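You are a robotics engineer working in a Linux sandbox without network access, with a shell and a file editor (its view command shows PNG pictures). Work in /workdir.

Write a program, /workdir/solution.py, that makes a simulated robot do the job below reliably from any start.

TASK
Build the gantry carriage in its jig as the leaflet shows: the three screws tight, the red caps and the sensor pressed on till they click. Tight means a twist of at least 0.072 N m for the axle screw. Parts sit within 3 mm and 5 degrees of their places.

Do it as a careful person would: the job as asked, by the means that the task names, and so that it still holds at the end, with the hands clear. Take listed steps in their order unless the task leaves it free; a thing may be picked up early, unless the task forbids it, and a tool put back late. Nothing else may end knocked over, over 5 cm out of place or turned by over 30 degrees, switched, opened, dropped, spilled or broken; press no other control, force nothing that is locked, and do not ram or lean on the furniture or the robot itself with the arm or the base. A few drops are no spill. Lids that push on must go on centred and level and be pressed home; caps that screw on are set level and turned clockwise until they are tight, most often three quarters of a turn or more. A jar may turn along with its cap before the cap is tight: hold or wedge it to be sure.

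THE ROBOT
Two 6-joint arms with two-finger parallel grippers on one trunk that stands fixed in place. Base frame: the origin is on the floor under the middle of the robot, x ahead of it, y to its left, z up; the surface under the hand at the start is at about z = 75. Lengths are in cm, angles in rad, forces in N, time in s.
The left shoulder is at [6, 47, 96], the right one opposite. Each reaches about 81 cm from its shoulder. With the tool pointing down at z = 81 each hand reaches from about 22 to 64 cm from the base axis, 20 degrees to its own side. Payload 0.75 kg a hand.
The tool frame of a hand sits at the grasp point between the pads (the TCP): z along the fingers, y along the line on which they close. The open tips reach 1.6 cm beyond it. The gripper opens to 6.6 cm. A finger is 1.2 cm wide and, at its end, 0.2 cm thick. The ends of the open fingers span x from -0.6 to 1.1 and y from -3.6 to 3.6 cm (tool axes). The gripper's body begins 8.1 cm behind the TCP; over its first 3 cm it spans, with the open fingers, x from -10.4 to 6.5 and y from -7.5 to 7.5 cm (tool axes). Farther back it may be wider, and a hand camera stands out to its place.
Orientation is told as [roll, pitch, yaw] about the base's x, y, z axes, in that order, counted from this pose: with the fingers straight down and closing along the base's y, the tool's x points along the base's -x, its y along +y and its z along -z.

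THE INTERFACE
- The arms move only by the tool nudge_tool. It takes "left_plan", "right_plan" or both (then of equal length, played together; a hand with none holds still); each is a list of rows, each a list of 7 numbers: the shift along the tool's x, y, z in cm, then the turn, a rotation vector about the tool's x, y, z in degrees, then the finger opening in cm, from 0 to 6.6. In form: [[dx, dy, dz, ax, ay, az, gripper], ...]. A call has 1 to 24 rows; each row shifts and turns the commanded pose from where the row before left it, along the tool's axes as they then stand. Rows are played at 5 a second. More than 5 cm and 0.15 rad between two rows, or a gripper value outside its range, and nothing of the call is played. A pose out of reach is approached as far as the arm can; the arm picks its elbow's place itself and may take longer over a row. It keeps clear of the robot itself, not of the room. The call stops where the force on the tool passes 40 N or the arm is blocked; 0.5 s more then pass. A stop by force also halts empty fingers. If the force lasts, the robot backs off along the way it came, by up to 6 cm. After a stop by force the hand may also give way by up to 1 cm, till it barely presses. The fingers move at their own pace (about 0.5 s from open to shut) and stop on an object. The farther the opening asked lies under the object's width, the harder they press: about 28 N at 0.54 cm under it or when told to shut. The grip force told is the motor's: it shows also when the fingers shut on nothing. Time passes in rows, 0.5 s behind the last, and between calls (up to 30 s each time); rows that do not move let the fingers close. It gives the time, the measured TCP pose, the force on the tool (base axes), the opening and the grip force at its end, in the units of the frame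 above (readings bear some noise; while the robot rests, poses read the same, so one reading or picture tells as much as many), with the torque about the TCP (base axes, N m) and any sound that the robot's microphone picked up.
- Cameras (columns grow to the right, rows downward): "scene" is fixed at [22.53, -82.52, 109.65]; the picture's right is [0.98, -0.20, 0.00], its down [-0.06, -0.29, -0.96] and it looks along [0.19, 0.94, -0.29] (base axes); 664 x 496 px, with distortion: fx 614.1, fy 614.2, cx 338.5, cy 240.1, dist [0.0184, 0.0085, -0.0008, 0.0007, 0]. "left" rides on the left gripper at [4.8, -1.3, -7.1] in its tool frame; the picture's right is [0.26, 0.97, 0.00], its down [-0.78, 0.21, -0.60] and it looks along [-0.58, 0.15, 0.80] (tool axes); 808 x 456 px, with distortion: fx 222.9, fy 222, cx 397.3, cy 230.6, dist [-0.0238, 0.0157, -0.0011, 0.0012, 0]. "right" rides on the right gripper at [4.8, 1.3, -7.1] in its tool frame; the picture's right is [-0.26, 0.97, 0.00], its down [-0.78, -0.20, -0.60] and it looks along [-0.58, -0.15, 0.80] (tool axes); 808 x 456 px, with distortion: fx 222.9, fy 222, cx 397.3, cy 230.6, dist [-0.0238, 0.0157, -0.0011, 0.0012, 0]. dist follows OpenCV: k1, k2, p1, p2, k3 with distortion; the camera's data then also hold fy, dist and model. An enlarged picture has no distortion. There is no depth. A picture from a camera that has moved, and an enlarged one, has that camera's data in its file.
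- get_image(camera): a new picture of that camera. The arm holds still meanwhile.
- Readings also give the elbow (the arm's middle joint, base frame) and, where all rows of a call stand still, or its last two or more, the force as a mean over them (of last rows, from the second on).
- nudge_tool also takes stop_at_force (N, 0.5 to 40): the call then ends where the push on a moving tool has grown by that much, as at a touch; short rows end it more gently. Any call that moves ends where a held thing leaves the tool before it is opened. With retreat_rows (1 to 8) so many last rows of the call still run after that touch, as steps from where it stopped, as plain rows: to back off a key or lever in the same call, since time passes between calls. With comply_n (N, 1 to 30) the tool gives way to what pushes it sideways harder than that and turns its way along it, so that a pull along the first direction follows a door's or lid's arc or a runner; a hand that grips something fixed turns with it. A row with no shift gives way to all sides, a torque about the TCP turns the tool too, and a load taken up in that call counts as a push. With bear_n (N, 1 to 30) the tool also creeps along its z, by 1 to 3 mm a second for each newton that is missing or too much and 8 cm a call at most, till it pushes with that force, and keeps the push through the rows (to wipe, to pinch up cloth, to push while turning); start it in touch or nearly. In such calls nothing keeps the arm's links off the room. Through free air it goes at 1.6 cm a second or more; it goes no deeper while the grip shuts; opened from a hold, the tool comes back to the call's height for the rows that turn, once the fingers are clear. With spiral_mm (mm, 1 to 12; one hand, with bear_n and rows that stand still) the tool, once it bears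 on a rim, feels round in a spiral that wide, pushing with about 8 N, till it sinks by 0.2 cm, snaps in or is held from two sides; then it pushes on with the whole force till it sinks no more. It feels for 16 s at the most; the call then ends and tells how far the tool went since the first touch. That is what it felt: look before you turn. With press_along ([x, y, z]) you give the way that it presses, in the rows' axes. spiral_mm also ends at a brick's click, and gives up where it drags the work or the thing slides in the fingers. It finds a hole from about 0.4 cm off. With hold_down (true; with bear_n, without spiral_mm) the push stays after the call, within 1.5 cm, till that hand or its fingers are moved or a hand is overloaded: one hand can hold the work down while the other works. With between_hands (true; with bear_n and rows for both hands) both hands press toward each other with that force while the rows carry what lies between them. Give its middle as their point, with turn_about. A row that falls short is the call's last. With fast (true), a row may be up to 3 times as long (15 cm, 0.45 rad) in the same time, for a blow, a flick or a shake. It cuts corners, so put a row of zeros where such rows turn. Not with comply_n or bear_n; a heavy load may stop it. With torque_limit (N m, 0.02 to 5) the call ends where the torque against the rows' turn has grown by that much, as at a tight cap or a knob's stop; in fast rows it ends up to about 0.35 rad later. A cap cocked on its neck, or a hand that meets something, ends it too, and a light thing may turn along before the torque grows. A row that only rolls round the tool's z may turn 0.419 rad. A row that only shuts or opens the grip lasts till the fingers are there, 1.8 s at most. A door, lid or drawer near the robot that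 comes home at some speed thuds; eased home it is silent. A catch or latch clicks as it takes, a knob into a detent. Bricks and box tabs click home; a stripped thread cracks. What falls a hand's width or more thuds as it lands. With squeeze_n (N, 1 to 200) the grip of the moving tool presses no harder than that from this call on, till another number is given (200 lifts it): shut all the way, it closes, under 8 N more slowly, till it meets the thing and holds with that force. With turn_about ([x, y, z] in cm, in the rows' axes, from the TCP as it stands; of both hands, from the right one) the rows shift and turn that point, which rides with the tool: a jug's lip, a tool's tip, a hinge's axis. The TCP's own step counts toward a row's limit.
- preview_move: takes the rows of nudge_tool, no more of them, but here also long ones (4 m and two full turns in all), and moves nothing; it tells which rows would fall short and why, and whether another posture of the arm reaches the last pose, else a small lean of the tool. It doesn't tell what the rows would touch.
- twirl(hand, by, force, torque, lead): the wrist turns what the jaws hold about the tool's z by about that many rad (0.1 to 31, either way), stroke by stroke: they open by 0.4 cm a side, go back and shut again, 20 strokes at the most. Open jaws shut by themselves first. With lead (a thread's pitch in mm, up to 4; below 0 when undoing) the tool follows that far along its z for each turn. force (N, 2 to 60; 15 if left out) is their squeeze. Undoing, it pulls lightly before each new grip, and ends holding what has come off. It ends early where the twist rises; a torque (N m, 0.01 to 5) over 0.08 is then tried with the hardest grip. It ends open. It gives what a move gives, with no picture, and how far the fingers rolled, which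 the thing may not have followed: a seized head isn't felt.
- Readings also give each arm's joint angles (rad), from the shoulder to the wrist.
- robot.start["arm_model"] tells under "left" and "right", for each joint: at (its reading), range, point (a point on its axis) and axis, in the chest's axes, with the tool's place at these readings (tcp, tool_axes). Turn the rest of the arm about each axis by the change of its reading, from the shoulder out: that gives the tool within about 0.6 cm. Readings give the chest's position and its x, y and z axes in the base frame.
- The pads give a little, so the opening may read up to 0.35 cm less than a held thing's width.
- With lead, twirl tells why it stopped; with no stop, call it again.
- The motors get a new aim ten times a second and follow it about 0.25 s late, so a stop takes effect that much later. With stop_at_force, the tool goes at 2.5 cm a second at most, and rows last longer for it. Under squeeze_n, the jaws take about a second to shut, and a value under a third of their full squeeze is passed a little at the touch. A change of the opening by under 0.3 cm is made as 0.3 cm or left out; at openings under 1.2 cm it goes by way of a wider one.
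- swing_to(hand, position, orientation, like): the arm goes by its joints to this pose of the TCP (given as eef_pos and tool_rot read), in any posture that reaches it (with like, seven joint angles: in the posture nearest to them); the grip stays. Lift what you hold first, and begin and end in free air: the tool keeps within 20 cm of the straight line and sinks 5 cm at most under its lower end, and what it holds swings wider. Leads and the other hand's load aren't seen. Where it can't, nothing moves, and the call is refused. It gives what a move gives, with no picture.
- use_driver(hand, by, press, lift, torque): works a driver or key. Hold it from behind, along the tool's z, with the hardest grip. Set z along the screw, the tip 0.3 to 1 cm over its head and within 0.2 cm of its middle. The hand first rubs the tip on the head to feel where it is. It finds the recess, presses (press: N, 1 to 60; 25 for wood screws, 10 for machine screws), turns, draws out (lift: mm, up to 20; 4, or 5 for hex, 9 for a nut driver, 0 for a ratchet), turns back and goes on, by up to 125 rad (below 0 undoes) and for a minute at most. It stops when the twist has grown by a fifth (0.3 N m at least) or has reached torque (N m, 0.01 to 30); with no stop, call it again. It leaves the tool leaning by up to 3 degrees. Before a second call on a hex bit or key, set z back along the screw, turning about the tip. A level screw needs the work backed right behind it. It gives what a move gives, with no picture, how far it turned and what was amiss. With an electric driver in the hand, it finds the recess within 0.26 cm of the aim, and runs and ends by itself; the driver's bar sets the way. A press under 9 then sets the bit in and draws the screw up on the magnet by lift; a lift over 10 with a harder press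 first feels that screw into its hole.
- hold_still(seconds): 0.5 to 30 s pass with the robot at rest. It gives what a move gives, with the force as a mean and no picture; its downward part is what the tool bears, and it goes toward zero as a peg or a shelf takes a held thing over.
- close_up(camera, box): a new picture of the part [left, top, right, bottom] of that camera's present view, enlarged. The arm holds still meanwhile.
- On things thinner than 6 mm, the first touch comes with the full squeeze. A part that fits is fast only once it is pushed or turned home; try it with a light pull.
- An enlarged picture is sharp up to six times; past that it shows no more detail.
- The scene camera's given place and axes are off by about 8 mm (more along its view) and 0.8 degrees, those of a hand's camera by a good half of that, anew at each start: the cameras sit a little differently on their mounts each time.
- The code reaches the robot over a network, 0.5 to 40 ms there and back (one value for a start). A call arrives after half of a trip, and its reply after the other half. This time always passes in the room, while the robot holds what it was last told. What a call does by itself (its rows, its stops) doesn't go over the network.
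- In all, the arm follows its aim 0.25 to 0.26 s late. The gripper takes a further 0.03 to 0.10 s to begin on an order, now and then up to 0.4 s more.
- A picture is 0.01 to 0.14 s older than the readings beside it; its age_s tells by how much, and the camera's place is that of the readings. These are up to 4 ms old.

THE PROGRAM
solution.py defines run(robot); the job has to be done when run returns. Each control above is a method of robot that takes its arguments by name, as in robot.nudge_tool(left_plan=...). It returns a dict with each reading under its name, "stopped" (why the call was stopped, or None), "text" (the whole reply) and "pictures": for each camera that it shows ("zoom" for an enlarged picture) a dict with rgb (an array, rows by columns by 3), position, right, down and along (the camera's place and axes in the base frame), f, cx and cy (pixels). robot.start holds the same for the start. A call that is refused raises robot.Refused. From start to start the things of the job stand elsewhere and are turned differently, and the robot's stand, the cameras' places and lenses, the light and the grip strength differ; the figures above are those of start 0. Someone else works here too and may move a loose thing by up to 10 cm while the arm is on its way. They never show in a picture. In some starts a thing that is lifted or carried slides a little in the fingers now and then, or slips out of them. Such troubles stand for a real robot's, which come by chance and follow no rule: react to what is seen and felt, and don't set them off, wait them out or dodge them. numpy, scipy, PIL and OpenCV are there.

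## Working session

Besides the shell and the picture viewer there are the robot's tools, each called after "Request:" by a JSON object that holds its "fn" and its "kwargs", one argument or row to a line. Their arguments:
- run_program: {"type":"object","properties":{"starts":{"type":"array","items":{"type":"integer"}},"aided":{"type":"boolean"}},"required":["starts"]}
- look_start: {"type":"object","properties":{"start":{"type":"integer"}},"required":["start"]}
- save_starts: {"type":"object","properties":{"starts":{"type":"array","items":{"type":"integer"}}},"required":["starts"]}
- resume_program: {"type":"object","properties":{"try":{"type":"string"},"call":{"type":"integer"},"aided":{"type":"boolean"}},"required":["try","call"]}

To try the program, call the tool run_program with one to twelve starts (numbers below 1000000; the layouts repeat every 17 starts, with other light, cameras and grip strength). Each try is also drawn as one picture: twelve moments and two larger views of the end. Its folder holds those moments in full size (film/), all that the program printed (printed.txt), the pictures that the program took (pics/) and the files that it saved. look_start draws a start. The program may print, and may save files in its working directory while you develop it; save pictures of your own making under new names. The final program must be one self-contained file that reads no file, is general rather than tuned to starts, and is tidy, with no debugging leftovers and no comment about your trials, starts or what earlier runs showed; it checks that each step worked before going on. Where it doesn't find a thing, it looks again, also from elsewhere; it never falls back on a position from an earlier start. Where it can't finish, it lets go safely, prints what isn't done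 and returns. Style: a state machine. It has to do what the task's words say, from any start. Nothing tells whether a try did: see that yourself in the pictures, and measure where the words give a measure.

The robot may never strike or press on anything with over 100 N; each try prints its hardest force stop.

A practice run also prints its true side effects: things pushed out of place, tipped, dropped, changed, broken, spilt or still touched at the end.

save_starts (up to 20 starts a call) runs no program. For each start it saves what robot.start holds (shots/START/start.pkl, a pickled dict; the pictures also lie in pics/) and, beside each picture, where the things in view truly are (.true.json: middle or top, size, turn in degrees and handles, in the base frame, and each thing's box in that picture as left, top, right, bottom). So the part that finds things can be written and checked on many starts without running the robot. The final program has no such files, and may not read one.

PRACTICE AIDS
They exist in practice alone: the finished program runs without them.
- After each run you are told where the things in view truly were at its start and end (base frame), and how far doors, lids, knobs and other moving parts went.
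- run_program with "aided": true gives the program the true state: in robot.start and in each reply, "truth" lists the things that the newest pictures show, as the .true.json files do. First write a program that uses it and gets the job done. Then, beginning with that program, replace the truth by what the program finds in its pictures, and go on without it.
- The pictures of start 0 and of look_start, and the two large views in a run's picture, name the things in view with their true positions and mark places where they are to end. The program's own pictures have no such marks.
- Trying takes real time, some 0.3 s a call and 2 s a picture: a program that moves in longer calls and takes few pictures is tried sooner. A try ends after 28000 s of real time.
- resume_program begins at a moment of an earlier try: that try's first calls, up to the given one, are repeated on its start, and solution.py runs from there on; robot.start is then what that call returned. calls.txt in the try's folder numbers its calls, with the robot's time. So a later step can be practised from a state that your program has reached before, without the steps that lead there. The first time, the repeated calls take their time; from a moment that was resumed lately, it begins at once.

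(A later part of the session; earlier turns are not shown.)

```bash
cd /workdir/dev; cat src/30* src/40*
```

```text
# --------------------------------------------------------------------------------------- pictures

@dataclass
class Match:
    """Where a shape was found in a picture, the share of its edges that showed, and the fit's covariance."""
    pose: np.ndarray
    score: float
    covariance: np.ndarray = None


class Picture:
    """A picture of a hand's camera, placed in the room by that hand's present calibration."""

    def __init__(self, hand, data):
        self.hand, self.joints, self.opening = hand, hand.joints, hand.opening
        self.data = data
        self.rgb = cv2.GaussianBlur(data['rgb'].astype(np.float32), (0, 0), 0.8)
        self.size = np.array(self.rgb.shape[1::-1])
        self.focal = np.array([data['f'], data.get('fy', data['f'])], float)
        self.centre = np.array([data['cx'], data['cy']], float)
        self.distortion = np.array(data.get('dist', np.zeros(5)), float)
        self.calibration = None

    @property
    def tool(self):
        if self.calibration is not self.hand.calibration:
            self.calibration = self.hand.calibration
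            self.tool_pose = self.hand.true_pose(self.joints)
        return self.tool_pose

    @property
    def camera(self):
        return self.tool @ self.hand.mount()

    def pixels(self, points):
        local = apply(invert(self.camera), points)
        x, y = np.moveaxis(local[..., :2] / np.maximum(local[..., 2:], 0.01), -1, 0)
        k1, k2, p1, p2, _ = self.distortion
        r2 = np.minimum(x * x + y * y, 6)
        gain = 1 + k1 * r2 + k2 * r2 * r2
        return np.stack([x * gain + 2 * p1 * x * y + p2 * (r2 + 2 * x * x),
                         y * gain + 2 * p2 * x * y + p1 * (r2 + 2 * y * y)], -1) * self.focal + self.centre

    def on_level(self, pixels, z):
        """Where the rays of these pixels meet the level z."""
        lens = np.array([[self.focal[0], 0, self.centre[0]], [0, self.focal[1], self.centre[1]], [0, 0, 1]])
        flat = cv2.undistortPoints(np.asarray(pixels, float).reshape(-1, 1, 2), lens, self.distortion)[:, 0]
        rays = np.c_[flat, np.ones(len(flat))] @ self.camera[:3, :3].T
        eye = origin(self.camera)
        return eye + rays * ((z - eye[2]) / np.minimum(rays[:, 2], -1e-3))[:, None]

    def contains(self, pixels, border=4):
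        return ((pixels >= border) & (pixels < self.size - border)).all(-1)

    def sample(self, image, pixels):
        return cv2.remap(image, pixels.astype(np.float32), None, cv2.INTER_LINEAR, borderMode=cv2.BORDER_REPLICATE)

    def screens(self, margin=0.15):
        """The hand's own fingers, as things that hide edges."""
        return [(fingers(self.opening), self.tool, margin)]

    def silhouette(self, things, grow=0):
        """The mask of these shapes, each given with its pose."""
        mask = np.zeros(self.rgb.shape[:2], np.uint8)
        for shape, pose, *_ in things:
            for solid in shape.solids:
                corners = self.pixels(apply(pose, solid))
                if self.contains(corners, -200).any():
                    cv2.fillConvexPoly(mask, cv2.convexHull(np.clip(corners, -2e4, 2e4).round().astype(np.int32)), 1)
        return cv2.dilate(mask, np.ones((2 * grow + 1,) * 2, np.uint8)) > 0

    @cached_property
    def own_fingers(self):
        return self.silhouette(self.screens(), 6).astype(np.uint8)

    @cached_property
    def tint(self):
        """Red and blue against green, as logarithms."""
        logs = np.log(self.rgb + 6)
        return logs[..., [0, 2]] - logs[..., [1]]

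    @cached_property
    def strangeness(self):
        """How far each pixel is from showing the green mat: above 1 it shows something else."""
        green = (self.tint[..., 0] < -0.25) & (abs(self.tint[..., 1] + 0.25) < 0.25)
        if green.sum() < 500:
            return np.full(green.shape, 2, np.float32)
        return np.maximum(norm(self.tint - np.median(self.tint[green], 0), axis=2) / 0.2,
                          0.3 * np.median(self.rgb[green, 1]) / (self.rgb[..., 1] + 1))

    def slide_onto(self, shape, pose, play):
        """Slides a shape over the bench, by so many cm at most, to cover best what is not mat.

        Returns the slide, and the shares of the shape and of its surroundings that then show as mat.
        """
        eye, level, cell = origin(self.camera), apply(pose, shape.points)[:, 2].mean(), 0.05 + 0.01 * np.ptp(shape.points)
        shadows = [(eye + (points - eye) * (level - eye[2]) / np.minimum(points[:, 2:] - eye[2], -3))[:, :2]
                   for points in (apply(pose, solid) for solid in shape.solids)]
        corner, reach = np.vstack(shadows).min(0) - 6 * cell, int(play / cell)
        inside = np.zeros((np.ptp(np.vstack(shadows), axis=0) / cell + 13).astype(int), np.float32)
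        for shadow in shadows:
            cv2.fillConvexPoly(inside, cv2.convexHull((16 * (shadow - corner)[:, ::-1] / cell).astype(np.int32)), 1, 8, 4)
        around = cv2.dilate(inside, cv2.getStructuringElement(cv2.MORPH_ELLIPSE, (11, 11))) - inside
        grid = corner + cell * (np.moveaxis(np.indices(np.add(inside.shape, 2 * reach)), 0, -1) - reach)
        pixels = self.pixels(np.insert(grid, 2, level, axis=2))
        shown = (self.contains(pixels, 1) & ~self.sample(self.own_fingers, pixels).astype(bool)).astype(np.float32)
        mat = shown * self.sample(np.clip(1.5 - self.strangeness, 0, 1), pixels)
        slides = cell * (np.moveaxis(np.indices((2 * reach + 1,) * 2), 0, -1) - reach)
        votes = cv2.matchTemplate(shown / 2 - mat, inside - around, cv2.TM_CCORR) / around.sum()
        best = np.unravel_index((votes - 0.03 * norm(slides, axis=2)).argmax(), votes.shape)
        shares = (cv2.matchTemplate(mat, region, cv2.TM_CCORR)[best] / region.sum() for region in (inside, around))
        return np.r_[slides[best], 0], *shares

    def blobs(self, level, known):
        """The things on the mat outside the known mask, each with its outline on the bench and its colour's name."""
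        mask = cv2.morphologyEx((self.strangeness > 1).astype(np.uint8), cv2.MORPH_CLOSE, np.ones((3, 3))) & ~known
        _, labels, boxes, _ = cv2.connectedComponentsWithStats(mask)
        for label, (left, top, width, height, area) in enumerate(boxes[1:], 1):
            if area >= 6 and self.contains(np.array([[left, top], [left + width, top + height]]), 2).all():
                rows, columns = np.nonzero(labels[top:top + height, left:left + width] == label)
                outline = cv2.convexHull(np.c_[columns + left, rows + top].astype(np.int32))[:, 0]
                yield self.on_level(outline, level), self.colour_name(self.rgb[rows + top, columns + left])

    def colour_name(self, colours):
        red, green, blue = colours.mean(0)
        tests = dict(red=red > 1.4 * green, blue=blue > 1.6 * red and blue > 1.15 * green, yellow=red > 1.3 * blue,
                     black=np.percentile(colours, 75) < 0.45 * np.median(self.rgb[self.strangeness < 1, 1]), grey=True)
        return next(name for name, passed in tests.items() if passed)

    def edge_points(self, shape, pose, screens):
        """Visible edge points of a shape, with their pixels, outward normals in the picture and colours."""
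        eye = origin(self.camera)
        points, along, outward, colours = shape.visible_edges(apply(invert(pose), eye), 4 / self.focal[0])
        pixels = self.pixels(apply(pose, points))
        keep = self.contains(pixels)
        for screen, where, margin in screens:
            keep[keep] = ~screen.hides(apply(invert(where), eye), apply(invert(where) @ pose, points[keep]), margin)
        along, outward = (self.pixels(apply(pose, points + 1e-3 * d)) - pixels for d in (along, outward))
        normals = along[:, ::-1] * [1, -1] / (norm(along, axis=1)[:, None] + 1e-12)
        normals *= np.sign((normals * outward).sum(1))[:, None]
        return points[keep], pixels[keep], normals[keep], colours[keep]

    def edge_strength(self, pixels, normals, colours, reach):
        """The fitting colour step along each normal, from -reach to +reach pixels."""
        offsets = np.arange(-reach - 1, reach + 2)
        profile = self.sample(self.rgb, pixels[:, None] + offsets[:, None] * normals[:, None])
        step = (profile[:, :-2] - profile[:, 2:]) / 2
        return np.where(colours.any(1)[:, None], (step * colours[:, None]).sum(2), norm(step, axis=2) / 2)

    def nearest_edges(self, pixels, normals, colours, reach):
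        """The pixel of the best edge along each normal, and how far it can be trusted."""
        strength = self.edge_strength(pixels, normals, colours, reach)
        offsets = np.arange(1 - reach, reach)
        before, at, after = strength[:, :-2], strength[:, 1:-1], strength[:, 2:]
        peaks = np.maximum(at, 0) * ((at >= before) & (at > after))
        best = np.arange(len(pixels)), (np.sqrt(peaks) * np.exp(-0.8 * (offsets / reach) ** 2)).argmax(1)
        fine = 0.5 * (before - after)[best] / np.minimum((before - 2 * at + after)[best], -1e-6)
        offset = offsets[best[1]] + np.clip(fine, -0.5, 0.5)
        return pixels + offset[:, None] * normals, np.clip((peaks[best] - 2) / 6, 0, 1)

    def best_slide(self, pixels, normals, colours, slide):
        """The shift of all edge points together, up to so many pixels, that meets most edges."""
        reach = int(1.5 * slide) + 1
        strength = np.sqrt(np.maximum(self.edge_strength(pixels, normals, colours, reach), 0))
        strength = cv2.blur(strength.astype(np.float32), (5, 1))
        steps = np.arange(-slide, slide + 1, max(1, slide // 15))
        shifts = np.stack(np.meshgrid(steps, steps), -1).reshape(-1, 2)
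        votes = strength[np.arange(len(pixels)), (shifts @ normals.T).round().astype(int) + reach].mean(1)
        return shifts[votes.argmax()], votes.max()

    def match(self, shape, guess, sigma, screens=(), pivot=None, reach=12, slide=0):
        """Fits a shape to the edges. Sigma tells how far the guess may be off, in the pivot's frame."""
        pivot = guess if pivot is None else pivot
        inside, prior = invert(pivot) @ guess, np.diag(sigma ** -2.0)
        twist, pose = np.zeros(6), guess

        def step(points, normals, misses, weights):
            local = apply(from_twist(twist) @ inside, points)
            moves = [np.cross(axis, local - twist[3:]) for axis in np.eye(3)] + [0 * local + axis for axis in np.eye(3)]
            pixels = self.pixels(apply(pivot, local + 1e-4 * np.array([0 * local] + moves)))
            slopes = 1e4 * ((pixels[1:] - pixels[0]) * normals).sum(2)
            covariance = invert((slopes * weights) @ slopes.T + prior)
            return covariance @ (slopes @ (weights * misses) - prior @ twist), covariance

        for span in [0] * bool(slide) + [max(round(reach * k), 3) for k in (1, 1, 0.67, 0.5, 0.33, 0, 0)]:
            points, pixels, normals, colours = self.edge_points(shape, pose, screens)
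            if len(points) < 10:
                return Match(guess, 0.0)
            if span:
                targets, trust = self.nearest_edges(pixels, normals, colours, span)
            else:
                targets, trust = pixels + self.best_slide(pixels, normals, colours, slide)[0], 1
            for width in (1.2 * span, 0.8 * span, 0.55 * span) if span else (None,):
                misses = ((targets - self.pixels(apply(pose, points))) * normals).sum(1)
                weights = 0.15 if width is None else np.maximum(1 - (misses / width) ** 2, 0) ** 2 * (3 / width) ** 2
                change, covariance = step(points, normals, misses, trust * weights * min(1, 60 / len(points)))
                twist = twist + change
                pose = pivot @ from_twist(twist) @ inside
        tolerance = 1 + 0.01 * self.focal[0] / norm(origin(pose) - origin(self.camera))
        return Match(pose, float(((abs(misses) < tolerance) & (trust > 0.2)).mean()), covariance)

    def best_match(self, shape, guesses, sigma, **options):
        return max((self.match(shape, guess, sigma, **options) for guess in guesses), key=lambda match: match.score)

    def match_screw(self, guesses, screens=()):
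        """Fits a screw that lies on the mat. It mirrors the mat, save where it throws the view upward."""
        middle = self.pixels(apply(guesses[0], SCREW.middle))
        scale = 25 * norm(origin(guesses[0]) - origin(self.camera)) / self.focal[0]  # window pixels per pixel
        window = middle + (np.stack(np.meshgrid(np.arange(100), np.arange(100)), -1) - 50) / scale
        shown = 1 - self.sample(self.silhouette(screens, 3).astype(np.float32), window)
        seen = cv2.GaussianBlur(self.sample(np.clip(self.strangeness - 0.5, 0, 1), window), (0, 0), 1.2) * shown
        normals = np.cross(SCREW_FACETS[:, 2] - SCREW_FACETS[:, 0], SCREW_FACETS[:, 3] - SCREW_FACETS[:, 1])
        normals /= norm(normals, axis=1)[:, None]
        recess = SCREW_FACETS[:, :, 2].min(1) > 1.6

        def difference(pose):
            view = SCREW.middle - apply(invert(pose), origin(self.camera))
            facing = normals @ view / norm(view)
            rising = (view / norm(view) - 2 * facing[:, None] * normals) @ pose[2, :3]
            shade = np.where(recess, 1, np.clip(0.5 + 2 * rising, 0, 1))
            corners = (16 * (100 + 2 * scale * (self.pixels(apply(pose, SCREW_FACETS)) - middle))).astype(np.int32)
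            drawn = np.zeros((200, 200), np.float32)
            for k in np.flatnonzero(facing < 0)[::1 if view[2] < 0 else -1]:
                cv2.fillConvexPoly(drawn, corners[k], float(shade[k]), cv2.LINE_8, 4)
            drawn = cv2.GaussianBlur(drawn, (0, 0), 2.4)[::2, ::2] * shown
            return ((drawn - seen) ** 2).sum() / ((drawn ** 2).sum() + (seen ** 2).sum() + 1e-6)

        def moved(guess, move):
            pivot = shift(apply(guess, SCREW.middle))
            return pivot @ shift([move[0], move[1], 0]) @ turn(2, move[2]) @ invert(pivot) @ guess

        matches = []
        for guess in sorted(guesses, key=difference)[:3]:
            fit = minimize(lambda move: difference(moved(guess, move)), np.zeros(3), method='Nelder-Mead',
                           options=dict(initial_simplex=0.2 * np.eye(4, 3), xatol=0.005, fatol=0.001))
            matches.append(Match(moved(guess, fit.x), 1 - 1.5 * fit.fun))
        return max(matches, key=lambda match: match.score)


# ------------------------------------------------------------------------------------------ hands

class Friction:
    """Learns where each joint comes to rest beside its aim: a drift, a sag and a dead band that grows with load."""
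    SCATTER = 1e-3 * np.array([2.5, 3, 4.5, 3, 4, 4])

    def __init__(self):
        self.state = 1e-3 * np.array([np.zeros(6), [0, 2.4, 2.5, 5, 6, 0], [4.5, 1, 3.5, 2, 3, 5],
                                      [0, 1.7, 1.7, 0, 0, 0]]).T
        self.variance = np.tile(1e-6 * np.diag([6, 0.4, 3, 0.15]), (6, 1, 1))

    @staticmethod
    def causes(load, direction):
        return np.c_[np.ones(6), load, -direction, -direction * abs(load)]

    def offset(self, load, direction):
        return (self.state * self.causes(load, direction)).sum(1)

    def learn(self, load, direction, miss, travel):
        self.variance[:, 0, 0] += 2e-7 + 1e-5 * min(travel, 1)
        for j, causes in enumerate(self.causes(load, direction)):
            if direction[j]:
                gain = self.variance[j] @ causes / (causes @ self.variance[j] @ causes + self.SCATTER[j] ** 2)
                self.state[j] += gain * np.clip(miss[j], -0.008, 0.008)
                self.variance[j] -= np.outer(gain, causes @ self.variance[j])


class Hand:
    """One arm with its gripper and camera. Its poses are true ones: the readings, corrected by a calibration."""
    OPEN = 6.6
    COMPLIANCE = 1 / np.array([80, 205, 270, 60, 70, 30])  # rad per N m
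    # Joint offsets, sag of the joints per N m of load, and the twist of the camera on its mount.
    CALIBRATION_SPREAD = np.r_[np.full(6, deg(2.0)), [1e-5, 2e-3, 2e-3, 4e-3, 4e-3, 1e-5], spread(0.5, 0.4)]

    def __init__(self, robot, name):
        self.robot, self.name = robot, name
        self.side = 1 if name == 'left' else -1
        self.arm = Linkage(self.side)
        self.calibration = np.zeros(18)
        self.friction = Friction()
        self.lens = robot.start['pictures'][name]
        self.nominal_mount = from_twist(np.r_[Rotation.from_matrix(
            [[0.2557 * self.side, -0.7755, -0.5772], [0.9667, 0.2051 * self.side, 0.1527 * self.side],
             [0.0, -0.5971, 0.8022]]).as_rotvec(), 4.8, -1.28 * self.side, -7.15])
        self.grip, self.aim, self.sounds = self.OPEN, None, []
        self.read(robot.start)

    def read(self, reply):
        pose = shift(reply[self.name + '_eef_pos'])
        pose[:3, :3] = Rotation.from_euler('xyz', reply[self.name + '_tool_rot']).as_matrix()
        self.joints = self.arm.solve(pose @ pointing(0))
        self.opening = reply[self.name + '_width']
        self.force = np.array(reply.get(self.name + '_mean force', reply[self.name + '_contact_force']))
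        self.twist = -np.dot(reply[self.name + '_ft_torque'], (pose @ pointing(0))[:3, 2])
        self.reply = reply

    def correction(self, joints, calibration=None):
        calibration = self.calibration if calibration is None else calibration
        return calibration[:6] + calibration[6:12] * self.arm.load(joints)

    def true_pose(self, joints):
        return self.arm.pose(joints + self.correction(joints))

    def mount(self, calibration=None):
        return self.nominal_mount @ from_twist((self.calibration if calibration is None else calibration)[12:])

    @property
    def posture(self):
        return self.joints + self.correction(self.joints)

    @property
    def pose(self):
        return self.arm.pose(self.posture)

    def anchor(self, rise=0.0):
        """Gives the arm an absolute aim at its present place, so that later rows start from a known pose."""
        pose = lifted(self.arm.pose(self.resting_aim()), rise)
        self.aim = self.arm.solve(pose)
        angles = Rotation.from_matrix((pose @ pointing(0))[:3, :3]).as_euler('xyz')
        self.read(self.robot.swing_to(hand=self.name, position=origin(pose).tolist(), orientation=angles.tolist(),
                                      like=np.insert(self.aim, 2, 0).tolist()))

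    def play(self, aims, stride=4.0, **options):
        """Sends the arm through these joint aims."""
        passed = [self.aim]
        for aim in aims:
            steps = self.arm.steps(np.linspace(passed[-1], aim, 21))
            count = 1 + int(20 * max(norm(steps[:, :3], axis=1).max() / 0.14, norm(steps[:, 3:], axis=1).max() / stride))
            passed += list(np.linspace(passed[-1], aim, count + 1)[1:])
        rows = [[*step[3:].tolist(), *np.degrees(step[:3]).tolist(), float(self.grip)]
                for step in self.arm.steps(np.array(passed))]
        for first in range(0, len(rows), 24):
            self.read(self.robot.nudge_tool(**{self.name + '_plan': rows[first:first + 24]}, **options))
            if self.reply['stopped'] or 'out of reach' in self.reply['text']:
                reason = self.reply['stopped'] or 'it fell short'
                self.anchor(0.5)
                raise Trouble(f'the {self.name} arm was stopped: {reason}')
        self.aim = passed[-1]

    def follow(self, postures, push=None, stride=3.5):
        """Goes through true postures, leading each joint by its friction. In touch, give the downward push."""
        aims, first, last, direction = [], self.joints, self.joints, np.zeros(6)
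        for posture in postures:
            joints = posture - self.correction(posture - self.correction(posture))
            moves = abs(joints - last) > 2e-4
            direction = np.where(moves, np.sign(joints - last), direction)
            load = self.arm.load(joints)
            pushing = -(push or 0) * self.arm.jacobian(joints, origin(self.arm.pose(joints)))[5] / 100
            lead = self.COMPLIANCE * pushing - self.friction.offset(load, direction)
            if not aims and abs(joints - last).max() > 0.03:
                aims.append(last + lead)
            aims.append(joints + lead)
            last = np.where(moves, joints, last)
        self.play(aims, stride)
        if push is None:
            self.friction.learn(load, direction, self.joints - joints, norm(joints - first))

    def miss(self, goal, point):
        """The turn and the shift, in base axes, that take a point of the tool to where the goal pose has it."""
        pose = self.pose
        return np.r_[to_twist(goal @ invert(pose))[:3], apply(goal, point) - apply(pose, point)]

    def posture_near(self, goal, point):
        """A posture close to a nearby goal that leaves the sticky big joints alone where the wrist can do."""
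        posture, tolerance = self.posture, spread(1.0, (0.04, 0.04, 0.1))
        slopes = self.arm.jacobian(posture, apply(self.pose, point)) / tolerance[:, None]
        wanted = self.miss(goal, point) / tolerance
        options = []
        for big in itertools.product((False, True), repeat=3):
            used = np.array(big + (True,) * 3)
            change = np.zeros(6)
            change[used] = np.linalg.lstsq(slopes[:, used], wanted, rcond=None)[0]
            options.append((((slopes @ change - wanted) ** 2).sum() + np.dot(big, (0.3, 0.6, 0.4)), posture + change))
        return min(options, key=lambda option: option[0])[1]

    def step_towards(self, goal, point=TIP, push=None):
        self.follow([self.posture_near(goal, point)], push)
        print('      step', 10 * self.miss(goal, point)[3:], np.degrees(self.miss(goal, point)[:3]), push, self.force)  # DEV

    def wobble_towards(self, goal, point, radius, rows=12):
        """Goes to a nearby goal with the wrist circling, which lets a part find its way. Tells how far short it stays."""
        postures = np.linspace(self.posture, self.posture_near(goal, point), rows + 1)[1:]
        phases = np.arange(rows - 1) * 2 * np.pi / 5
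        postures[:-1, 3:5] += np.c_[np.cos(phases) / np.sin(self.joints[4]), np.sin(phases)] * radius / self.arm.HAND
        self.follow(postures, push=0)
        print('      wobble', 10 * self.miss(goal, point)[3:], np.degrees(self.miss(goal, point)[:3]), self.force)  # DEV
        return -self.miss(goal, point)[5]

    def settle(self, goal, point=TIP, across=0.04, height=0.1, tries=6, push=None):
        """Brings a point of the tool to where the goal pose has it, within these tolerances if it can."""
        for _ in range(tries):
            if (abs(self.miss(goal, point)) < spread(1.2, (across, across, height))).all():
                return
            self.step_towards(goal, point, push)

    def rise(self, height):
        """Goes straight up, as far as the arm allows."""
        postures = self.arm.solve(lifted(self.pose, np.linspace(0, height, 5)[1:]))
        self.follow(postures[np.isfinite(postures).all(1)], push=0)

    def resting_aim(self):
        """The middle of each joint's dead band, where it does not creep."""
        return self.joints - self.friction.offset(self.arm.load(self.joints), np.zeros(6))

    def rest(self):
        self.play([self.resting_aim()])

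    def bearing_aim(self, push):
        """The aim with which the tool pushes down so hard from where it is."""
        torque = -self.arm.jacobian(self.joints, origin(self.arm.pose(self.joints)))[5] / 100
        direction = np.where(abs(torque) > 0.1, np.sign(torque), 0)
        return self.joints + self.COMPLIANCE * push * torque - self.friction.offset(self.arm.load(self.joints), direction)

    def spin(self, angle):
        """Rolls the tool about its own axis; tells whether it got all the way."""
        count = 1 + int(abs(angle) / 0.41)
        rows = count * [[0, 0, 0, 0, 0, np.degrees(angle) / count, self.grip]]
        self.read(self.robot.nudge_tool(**{self.name + '_plan': rows}))
        self.aim = self.aim + np.eye(6)[5] * self.arm.sign * angle
        if stopped := self.reply['stopped']:
            self.anchor()
        return not stopped

    def set_fingers(self, opening, **options):
        self.grip = opening
        self.play([self.aim], **options)

    def look(self):
        return Picture(self, self.robot.get_image(camera=self.name)['pictures'][self.name])

    def zoom(self, points):
        """An enlarged picture that holds these points."""
        wide = Picture(self, self.lens)
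        pixels = np.clip(wide.pixels(np.reshape(points, (-1, 3))), 0, wide.size)
        half = wide.size * np.clip((np.ptp(pixels, axis=0) / wide.size).max() / 2, 1 / 12, 1 / 2)
        middle = np.clip((pixels.min(0) + pixels.max(0)) / 2, half, wide.size - half)
        box = np.r_[middle - half, middle + half].round().astype(int).tolist()
        return Picture(self, self.robot.close_up(camera=self.name, box=box)['pictures']['zoom'])
```

```bash
cd /workdir/dev; cat src/50* src/60* src/65* src/70*
```

```text
# ------------------------------------------------------------------------------------ calibration

def spot_jig(picture, level):
    """The jig's match in a picture that shows the whole of its purple plate, or None."""
    red, green, blue = np.moveaxis(picture.rgb + 4, 2, 0)
    purple = cv2.morphologyEx(((blue > 1.35 * green) & (red > 1.1 * green)).astype(np.uint8), cv2.MORPH_CLOSE, np.ones((5, 5)))
    for outline in sorted(cv2.findContours(purple, cv2.RETR_EXTERNAL, cv2.CHAIN_APPROX_NONE)[0], key=len)[::-1][:6]:
        centre, size, angle = cv2.minAreaRect(picture.on_level(outline[:, 0], level + BASE_TOP)[:, :2].astype(np.float32))
        if abs(np.sort(size) - (11, 13)).max() < 2:
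            guesses = shift([*centre, level]) @ turn(2, deg(angle + np.arange(4) * 90))
            match = picture.best_match(JIG, guesses, spread(4, 1.5), screens=picture.screens(), reach=10)
            if match.score > 0.7:
                return match
    return None


class Calibration:
    """Finds the joint offsets, the sag and the camera mounts that make all sightings of the jig agree."""
    READING_NOISE = spread(0.1, 0.05)

    def __init__(self, hands):
        self.hands, self.sightings = hands, []
        self.jig = self.first_jig = None

    def add(self, picture, match, of_jig=True):
        """Notes a match of the jig, or else of the hand's own fingers."""
        covariance = match.covariance + np.diag((self.READING_NOISE * (1 if of_jig else 0.3)) ** 2)
        self.sightings.append((picture.hand, picture.joints, picture.hand.arm.load(picture.joints), of_jig,
                               invert(match.pose) @ picture.camera, invert(np.linalg.cholesky(covariance))))
        if of_jig and self.jig is None:
            self.jig = self.first_jig = shift([*origin(match.pose)[:2], BENCH_TOP]) @ turn(2, heading(match.pose[:3, 0]))

    def count(self, hand, of_jig):
        return sum(sighting[0] is hand and sighting[3] == of_jig for sighting in self.sightings)

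    def solve(self):
        groups = [[np.array(column) for column in zip(*(s[1:] for s in self.sightings if s[0] is hand))]
                  for hand in self.hands]
        scale = np.r_[Hand.CALIBRATION_SPREAD, Hand.CALIBRATION_SPREAD, spread((0.05, 0.05, 10), (10, 10, 0.15))]

        def misfits(unknowns):
            *calibrations, move = np.split(unknowns * scale, [18, 36])
            result = [unknowns]
            for hand, calibration, group in zip(self.hands, calibrations, groups):
                if group:
                    joints, loads, of_jig, cameras, weights = group
                    tools = hand.arm.pose(joints + calibration[:6] + calibration[6:12] * loads)
                    things = np.where(of_jig[:, None, None], self.first_jig @ from_twist(move), tools)
                    errors = to_twist(cameras @ invert(tools @ hand.mount(calibration)) @ things)
                    result.append((weights @ errors[..., None]).ravel())
            return np.concatenate(result)

        start = np.r_[self.hands[0].calibration, self.hands[1].calibration, np.zeros(6)] / scale
        fit = least_squares(misfits, start, loss='soft_l1', f_scale=2.5)
        self.hands[0].calibration, self.hands[1].calibration, move = np.split(fit.x * scale, [18, 36])
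        self.jig = self.first_jig @ shift(move[3:]) @ turn(2, move[2])
        return fit.fun[len(scale):]


# ------------------------------------------------------------------------------------------ bench

class Carving:
    """Finds what else stands on the bench. A cell is free if the mat shows through it, or two unlike backgrounds do."""
    CORNER, COUNT = np.array([18.0, -62.0]), (66, 124, 23)
    MAT, PALE, WOOD, OTHER = 1, 2, 4, 8

    def __init__(self, level):
        self.cells = np.moveaxis(np.indices(self.COUNT), 0, -1) + np.r_[self.CORNER + 0.5, level + 0.3]
        self.shown = np.zeros(self.COUNT, np.uint8)
        self.views = np.zeros(self.COUNT, int)
        self.explained = np.zeros(self.COUNT[:2], bool)

    def add(self, picture):
        red, blue = np.moveaxis(picture.tint, 2, 0)
        bright = picture.rgb[..., 1] > 95
        state = np.where(picture.silhouette(picture.screens(), 20), 0, self.OTHER).astype(np.uint8)
        for code, mask, size in ((self.PALE, bright & (np.hypot(red, blue) < 0.15) & (state > 0), 5),
                                 (self.WOOD, bright & (abs(red - 0.25) < 0.17) & (abs(blue + 0.45) < 0.2), 5),
                                 (self.MAT, picture.strangeness < 1, 3)):
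            state[cv2.erode(mask.astype(np.uint8), np.ones((size, size))) > 0] = code
        undecided = self.shown & self.MAT == 0
        pixels = picture.pixels(self.cells[undecided])
        ahead = apply(invert(picture.camera), self.cells[undecided])[:, 2] > 3
        columns, rows = np.clip(pixels.round(), 0, picture.size - 1).astype(int).T
        seen = state[rows, columns] * (picture.contains(pixels) & ahead)
        self.shown[undecided] |= seen
        self.views[undecided] += seen > 0

    def explain(self, shape, pose):
        """Leaves out the place of a thing whose shape is known."""
        planes = ConvexHull(apply(pose, shape.points)[:, :2]).equations
        self.explained |= (self.cells[:, :, 0, :2] @ planes[:, :2].T + planes[:, 2]).max(2) < 1.3

    def heights(self):
        bare = self.shown[:, :, 0] & self.MAT > 0
        outline = cv2.convexHull(np.argwhere(bare)[:, ::-1].astype(np.int32))
        on_mat = cv2.erode(cv2.fillConvexPoly(np.zeros(bare.shape, np.uint8), outline, 1), np.ones((3, 3)))
        standing = np.maximum.accumulate(on_mat > 0, 0) & ~bare & ~self.explained & (self.views[:, :, 0] >= 2)
        unlike = self.shown & (self.PALE | self.WOOD) == self.PALE | self.WOOD
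        solid = (self.shown & self.MAT == 0) & ~unlike & (self.views >= 2)
        heights = np.full(bare.shape, 2.0)
        for layer in range(2, self.COUNT[2]):
            heights[solid[:, :, layer] & (layer - heights < np.where(heights > 5, 7, 2))] = layer + 1
        standing = ndimage.binary_opening(standing, np.ones((2, 2)))
        rows = np.indices(bare.shape)[0]
        behind_front = rows - np.maximum.accumulate(rows * ~standing, 0)
        wooden = ndimage.binary_dilation(standing & (self.shown[:, :, 0] & self.WOOD > 0), iterations=2)
        return standing * np.where(wooden, heights, np.minimum(heights, 1.5 + 1.5 * behind_front))  # the leaflet leans back


class Bench:
    """What is known of the bench: the jig, the parts and the room that other things take up."""

    def __init__(self, jig):
        self.jig, self.level = jig, origin(jig)[2]
        self.parts = []
        self.carving = Carving(self.level)
        self.carving.explain(JIG, jig)

    def loose(self, kind=None):
        return [part for part in self.parts if not part.fitted and kind in (None, part.kind)]

    def things(self, without=None):
        return [(JIG, self.jig)] + [(part.kind.shape, part.pose) for part in self.parts if part is not without]

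    def screens(self, picture, without=None):
        """The things that may hide the edges of another."""
        return picture.screens() + [(shape, pose, 0.03) for shape, pose in self.things(without) if shape is not without]

    def scan(self, hand, held=None):
        """Takes a picture, forgets the parts that are gone and identifies the new ones."""
        picture = hand.look()
        eye = origin(picture.camera)
        self.carving.add(picture)
        for part in self.loose():
            around = picture.pixels(part.middle + oblong(1.2, 1.2, 0))
            if part is not held and picture.contains(around).all() and self.in_plain_view(eye, part.middle):
                (left, top), (right, bottom) = around.min(0).astype(int), around.max(0).astype(int) + 1
                if picture.strangeness[top:bottom, left:right].max() < 1:
                    self.parts.remove(part)
        for outline, colour in picture.blobs(self.level + 0.5, picture.silhouette(self.things(), 2)):
            centre, size, angle = cv2.minAreaRect(outline[:, :2].astype(np.float32))
            place = np.r_[centre, self.level]
            known = (norm((origin(self.jig) - place)[:2]) < 8 or
                     any(norm((part.middle - place)[:2]) < part.kind.radius + 0.2 for part in self.parts))
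            kinds = [kind for kind in KINDS if kind.colour == colour and min(size) > kind.radius - 1
                     and 0.5 * kind.radius < max(size) < 2.6 * kind.radius + 2]
            if kinds and not known and self.in_plain_view(eye, place):
                self.identify(hand, kinds, place, deg(angle))
        return picture

    @staticmethod
    def in_plain_view(eye, point):
        return norm(eye - point) < 46 and angle_between(eye - point, UP) < deg(52)

    def identify(self, hand, kinds, place, yaw):
        """Tries these kinds of part on an enlarged picture of a place."""
        picture = hand.zoom(place + lathe([(kinds[-1].radius + 1, z) for z in (0, 2)]))
        for kind in kinds:
            match = self.locate(picture, kind, kind.guesses(place, yaw), 1.0)
            found = Part(kind, match.pose)
            if match.score > 0.62:
                self.parts = [part for part in self.parts if part.fitted or norm(part.middle - found.middle) > 0.9]
                self.parts.append(found)
                self.carving.explain(kind.shape, match.pose)
                return

    def locate(self, picture, kind, guesses, doubt):
        """The best match of a part that lies on the bench, within so many cm of one of the guesses."""
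        if kind is SCREW:
            return self.locate_screw(picture, guesses)
        pivot = shift(apply(guesses[0], kind.middle))
        pixels = picture.focal[0] / norm(origin(pivot) - origin(picture.camera))
        sigma = spread((0.1, 0.1, 0.1 if kind.folds == ROUND else 15), (doubt, doubt, 0.15))
        return picture.best_match(kind.shape, guesses, sigma, screens=picture.screens(), pivot=pivot,
                                  reach=int(np.clip(0.1 * kind.radius * pixels, 4, 20)), slide=int(doubt * pixels))

    def locate_screw(self, picture, guesses):
        """Finds a screw by its shading. From close by, its edges then tell how far away it is."""
        screens = [screen for screen in self.screens(picture) if screen[0] is not SCREW_SHAPE]
        match = picture.match_screw(guesses, screens)
        sight = apply(match.pose, SCREW.middle) - origin(picture.camera)
        if norm(sight) < 18:
            exact = picture.best_match(SCREW_SHAPE, shift(np.outer((0, -0.03, 0.03), sight)) @ match.pose,
                                       spread((0.1, 0.1, 5), (0.4, 0.4, 0.25)), screens=picture.screens(0.08),
                                       pivot=shift(apply(match.pose, SCREW.middle)), reach=8)
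            print('    edges %.2f' % exact.score, 10 * (origin(exact.pose) - origin(match.pose)))  # DEV
            if exact.score > 0.6:
                return Match(exact.pose, max(match.score, exact.score))
        return match


# ------------------------------------------------------------------------------------------- room

def cloud(points, beside, below):
    """Points with the room that each needs sideways and underneath."""
    return np.c_[points, np.full((len(points), 2), (beside, below))]


def lattice(*spans):
    return np.array(list(itertools.product(*(np.linspace(a, b, 2 + int((b - a) / 2.6)) for a, b in spans))))


def gripper_cloud(hand, opening):
    """The surface of a hand's fingers, body and camera in its tool frame."""
    layers = []
    for depth in (0, 0.3, 0.7, 1.2, 1.8, 2.5, 3.3, 4.2, 5.2, 6.3, 7.5, 8.7):
        corners = finger_section(depth, opening)
        corners[1::2, 1] += np.interp(depth, (1.5, 3.5), (0, 0.5))
        finger = np.vstack([corners, (corners[:2] + corners[2:]) / 2])
        layers.append(cloud(np.vstack([finger, finger * [1, -1, 1]]), min(0.12 + 0.1 * depth, 0.7),
                            min(0.15 * depth - 0.05, 0.7)))
    camera = apply(hand.nominal_mount, lattice((-2.8, 2.8), (-2.1, 2.1), (-2.4, 0)))
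    body = np.vstack([lattice((-3.5, 3), (-7.5, 7.5), (-10.6, -8.1)), lattice((-10.4, 6.5), (-2.5, 2.5), (-10.6, -8.1))])
    return np.vstack(layers + [cloud(camera, 0.6, 0.8), cloud(body, 0.7, 0.9), cloud(np.outer((-15, -20), UP), 5, 5)])


class Relief:
    """The room between the things: for every height, the distance to the nearest thing that stands higher."""
    CORNER, CELL = np.array([-4.0, -62.0]), 0.25
    FAR_SIDE = 34  # beyond this the other arm is parked

    def __init__(self, bench, without=None):
        self.level = bench.level
        x, y = np.meshgrid(np.arange(self.CORNER[0], Carving.CORNER[0]), np.arange(-61.5, 62), indexing='ij')
        robot = np.where((abs(abs(y) - 47) < 12) & (x < 14), 22.0, 10.5)
        heights = np.kron(np.vstack([robot, bench.carving.heights()]), np.ones((4, 4)))
        solids = [apply(pose, solid) for shape, pose in bench.things(without) for solid in shape.solids]
        known = np.zeros_like(heights)
        for solid in sorted(solids, key=lambda solid: solid[:, 2].max()):
            corners = 16 * ((solid[:, :2] - self.CORNER) / self.CELL - 0.5)
            cv2.fillConvexPoly(known, cv2.convexHull(corners[:, ::-1].round().astype(np.int32)),
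                               round(solid[:, 2].max() - self.level, 1), cv2.LINE_8, 4)
        heights = np.maximum(heights, known)
        self.heights = np.unique(heights)
        self.distances = np.array([np.zeros(heights.shape, np.float32)] + [
            cv2.distanceTransform((heights <= height).astype(np.uint8), cv2.DIST_L2, 5) for height in self.heights])

    def distance(self, points):
        i, j = (np.clip((points[..., k] - self.CORNER[k]) / self.CELL, 0, self.distances.shape[k + 1] - 1).astype(int)
                for k in (0, 1))
        return self.CELL * self.distances[np.searchsorted(self.heights, points[..., 2] - self.level), i, j]

    def room(self, hand, postures, surface, slack=0.0):
        """How much farther the hand and its forearm could go sideways in each posture; below 0 they may touch."""
        _, _, elbow, wrist, _, _, tool = hand.arm.frames(postures)
        forearm = np.stack([(1 - k) * origin(wrist) + k * origin(elbow) for k in (0.2, 0.4, 0.6)], -2)
        points = np.concatenate([apply(tool, surface[:, :3]), forearm], -2)
        beside, below = np.vstack([surface[:, 3:], np.full((3, 2), 5.0)]).T[:, None] + np.reshape(slack, (-1, 1))
        points[..., 2] -= below
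        return (np.minimum(self.distance(points), self.FAR_SIDE + hand.side * points[..., 1]) - beside).min(-1)

    def route(self, hand, target, surface):
        """A short and low way to a posture that keeps clear of everything, and the stride to take it with."""
        ends = np.array([hand.posture, target])
        least = min(0, *self.room(hand, ends, surface)) - 0.13

        def corners(postures):
            return apply(hand.arm.pose(postures), np.array([TIP, [-10, 0, -8]]))

        def free(starts, stops, count):
            path = np.linspace(starts, stops, count + 2)[1:-1].reshape(-1, 6)
            from_ends = norm(corners(path)[:, None] - corners(ends), axis=3).max(2).min(1)
            room = self.room(hand, path, surface, np.clip(0.3 * from_ends - 0.5, 0, slack))
            return (room.reshape(count, -1) >= least).all(0)

        sideways = np.vstack([np.zeros(3), circle(7, 0, corners=8), circle(16, 0, corners=8)])
        offsets = (sideways + np.outer((0, 2.5, 5, 9, 14, 20, 26), UP)[:, None]).reshape(-1, 3)
        for slack, stride in ((1.6, 3.5), (0.5, 1.2)):
            exits = [np.clip(hand.arm.solve(shift(offsets) @ hand.arm.pose(end)), hand.arm.LOWEST, hand.arm.HIGHEST)
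                     for end in ends]
            exits = [near[np.isfinite(near).all(1)] for near in exits]
            first, second = (near[free(end, near, 16)] for end, near in zip(ends, exits))
            ways = np.stack(np.broadcast_arrays(ends[0], first[:, None], second, ends[1]), 2).reshape(-1, 4, 6)
            ways = ways[norm(np.diff(corners(ways)[:, :, 0], axis=1), axis=2).sum(1).argsort()]
            for batch in np.split(ways, range(20, len(ways), 200)):
                for count in (1, 4, 12):
                    batch = batch[free(batch[:, 1], batch[:, 2], count)]
                for way in batch:
                    if free(way[1], way[2], 80):
                        return way[1:], stride
        raise Trouble(f'the {hand.name} hand has no free way')


# --------------------------------------------------------------------------------------- planning

GAP = 0.9  # how much wider than a part the fingers open
HOVER = 3.0
RELAY_COST = 6.0


@dataclass
class Move:
    """One carrying of a part: by which hand and grasp, from which pose to which."""
    hand: Hand
    part: Part
    grasp: Grasp
    source: np.ndarray
    target: np.ndarray
    final: bool
    cost: float


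def grasp_costs(hand, relief, kind, pose, rise, precise=False):
    """What speaks against holding a part at this pose, for each of its symmetries and grasps."""
    tools = pose @ kind.symmetries[:, None] @ np.array([grasp.pose for grasp in kind.grasps])
    costs = np.full(tools.shape[:2], np.inf)
    widths = np.array([grasp.width for grasp in kind.grasps])
    for width in np.unique(widths):
        chosen = (widths == width) & (abs(tools[..., 2, 1]) < 0.52) & (tools[..., 2, 2] < -0.57)
        tool = tools[chosen]
        postures = hand.arm.solve(tool)
        cost = np.maximum(hand.arm.strain(postures), hand.arm.strain(hand.arm.solve(lifted(tool, rise))))
        cost += 0.4 * (angle_between(tool[:, :3, 2], -UP) / deg(30)) ** 2 + 30 * tool[:, 2, 1] ** 2
        cost += np.clip(norm((origin(tool) - hand.arm.shoulder)[:, :2], axis=1) / 15 - 3.3, 0, None) ** 2
        sight = apply(tool, TIP) - origin(tool @ hand.nominal_mount)
        cost += (0.8 if precise else 0.2) * (angle_between(sight, -UP) / deg(30)) ** 2
        reached = np.isfinite(cost)
        if reached.any():
            room = relief.room(hand, postures[reached], gripper_cloud(hand, width + GAP))
            cost[reached] += np.where(room < 0, np.inf, 3 * np.clip(1 - room / 1.1, 0, 1) ** 2)
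        costs[chosen] = np.where(reached, cost, np.inf)
    return costs + [grasp.cost for grasp in kind.grasps]


def free_places(relief, kind, count=10):
    """Places on the bench, well apart, where there is room to set a part down."""
    places = lattice((26, 56), (-36, 36), (relief.level + 0.2,) * 2)[::2]
    merit = np.minimum(relief.distance(places) - kind.radius, 5) - 0.02 * abs(places[:, 1])
    merit[relief.distance(places) < kind.radius + 1.5] = -np.inf
    for _ in range(count):
        if np.isfinite(merit.max()):
            place = places[merit.argmax()]
            merit[norm(places - place, axis=1) < 7] = -np.inf
            yield place - 0.2 * UP


def plan_move(hands, relief, part, seat, lead_in, relays):
    """The first move of the cheapest way to bring a part to its seat, if allowed by way of other places."""
    kind = part.kind

    def costs_at(pose, rise=HOVER, precise=False):
        return np.array([grasp_costs(hand, relief, kind, pose, rise, precise) for hand in hands])

    poses, costs, rest = [seat], [costs_at(seat, lead_in + 1.5, True)], np.zeros(1)
    if relays:
        for place, tip in itertools.product(free_places(relief, kind), kind.rests):
            for yaw in np.arange(0, 360, 30) if tip else np.arange(0, 360 / kind.folds, 20):
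                poses.append(kind.lying(place, deg(yaw), tip))
                costs.append(costs_at(poses[-1]))
        rest = np.r_[0, np.full(len(poses) - 1, np.inf)]
    least = np.array(costs).min(2)
    for _ in range(2 * relays):
        onward = (least + rest[:, None, None]).min(0)
        rest[1:] = RELAY_COST + (least[1:] + onward).min((1, 2))
    picking = costs_at(lifted(part.pose, relief.level - apply(part.pose, kind.shape.points)[:, 2].min()))
    totals = picking.min(1) + least + rest[:, None, None]
    node, h, g = np.unravel_index(totals.argmin(), totals.shape)
    return Move(hands[h], part, kind.grasps[g], part.pose @ kind.symmetries[picking[h, :, g].argmin()],
                poses[node] @ kind.symmetries[costs[node][h, :, g].argmin()], node == 0, totals.min())
```

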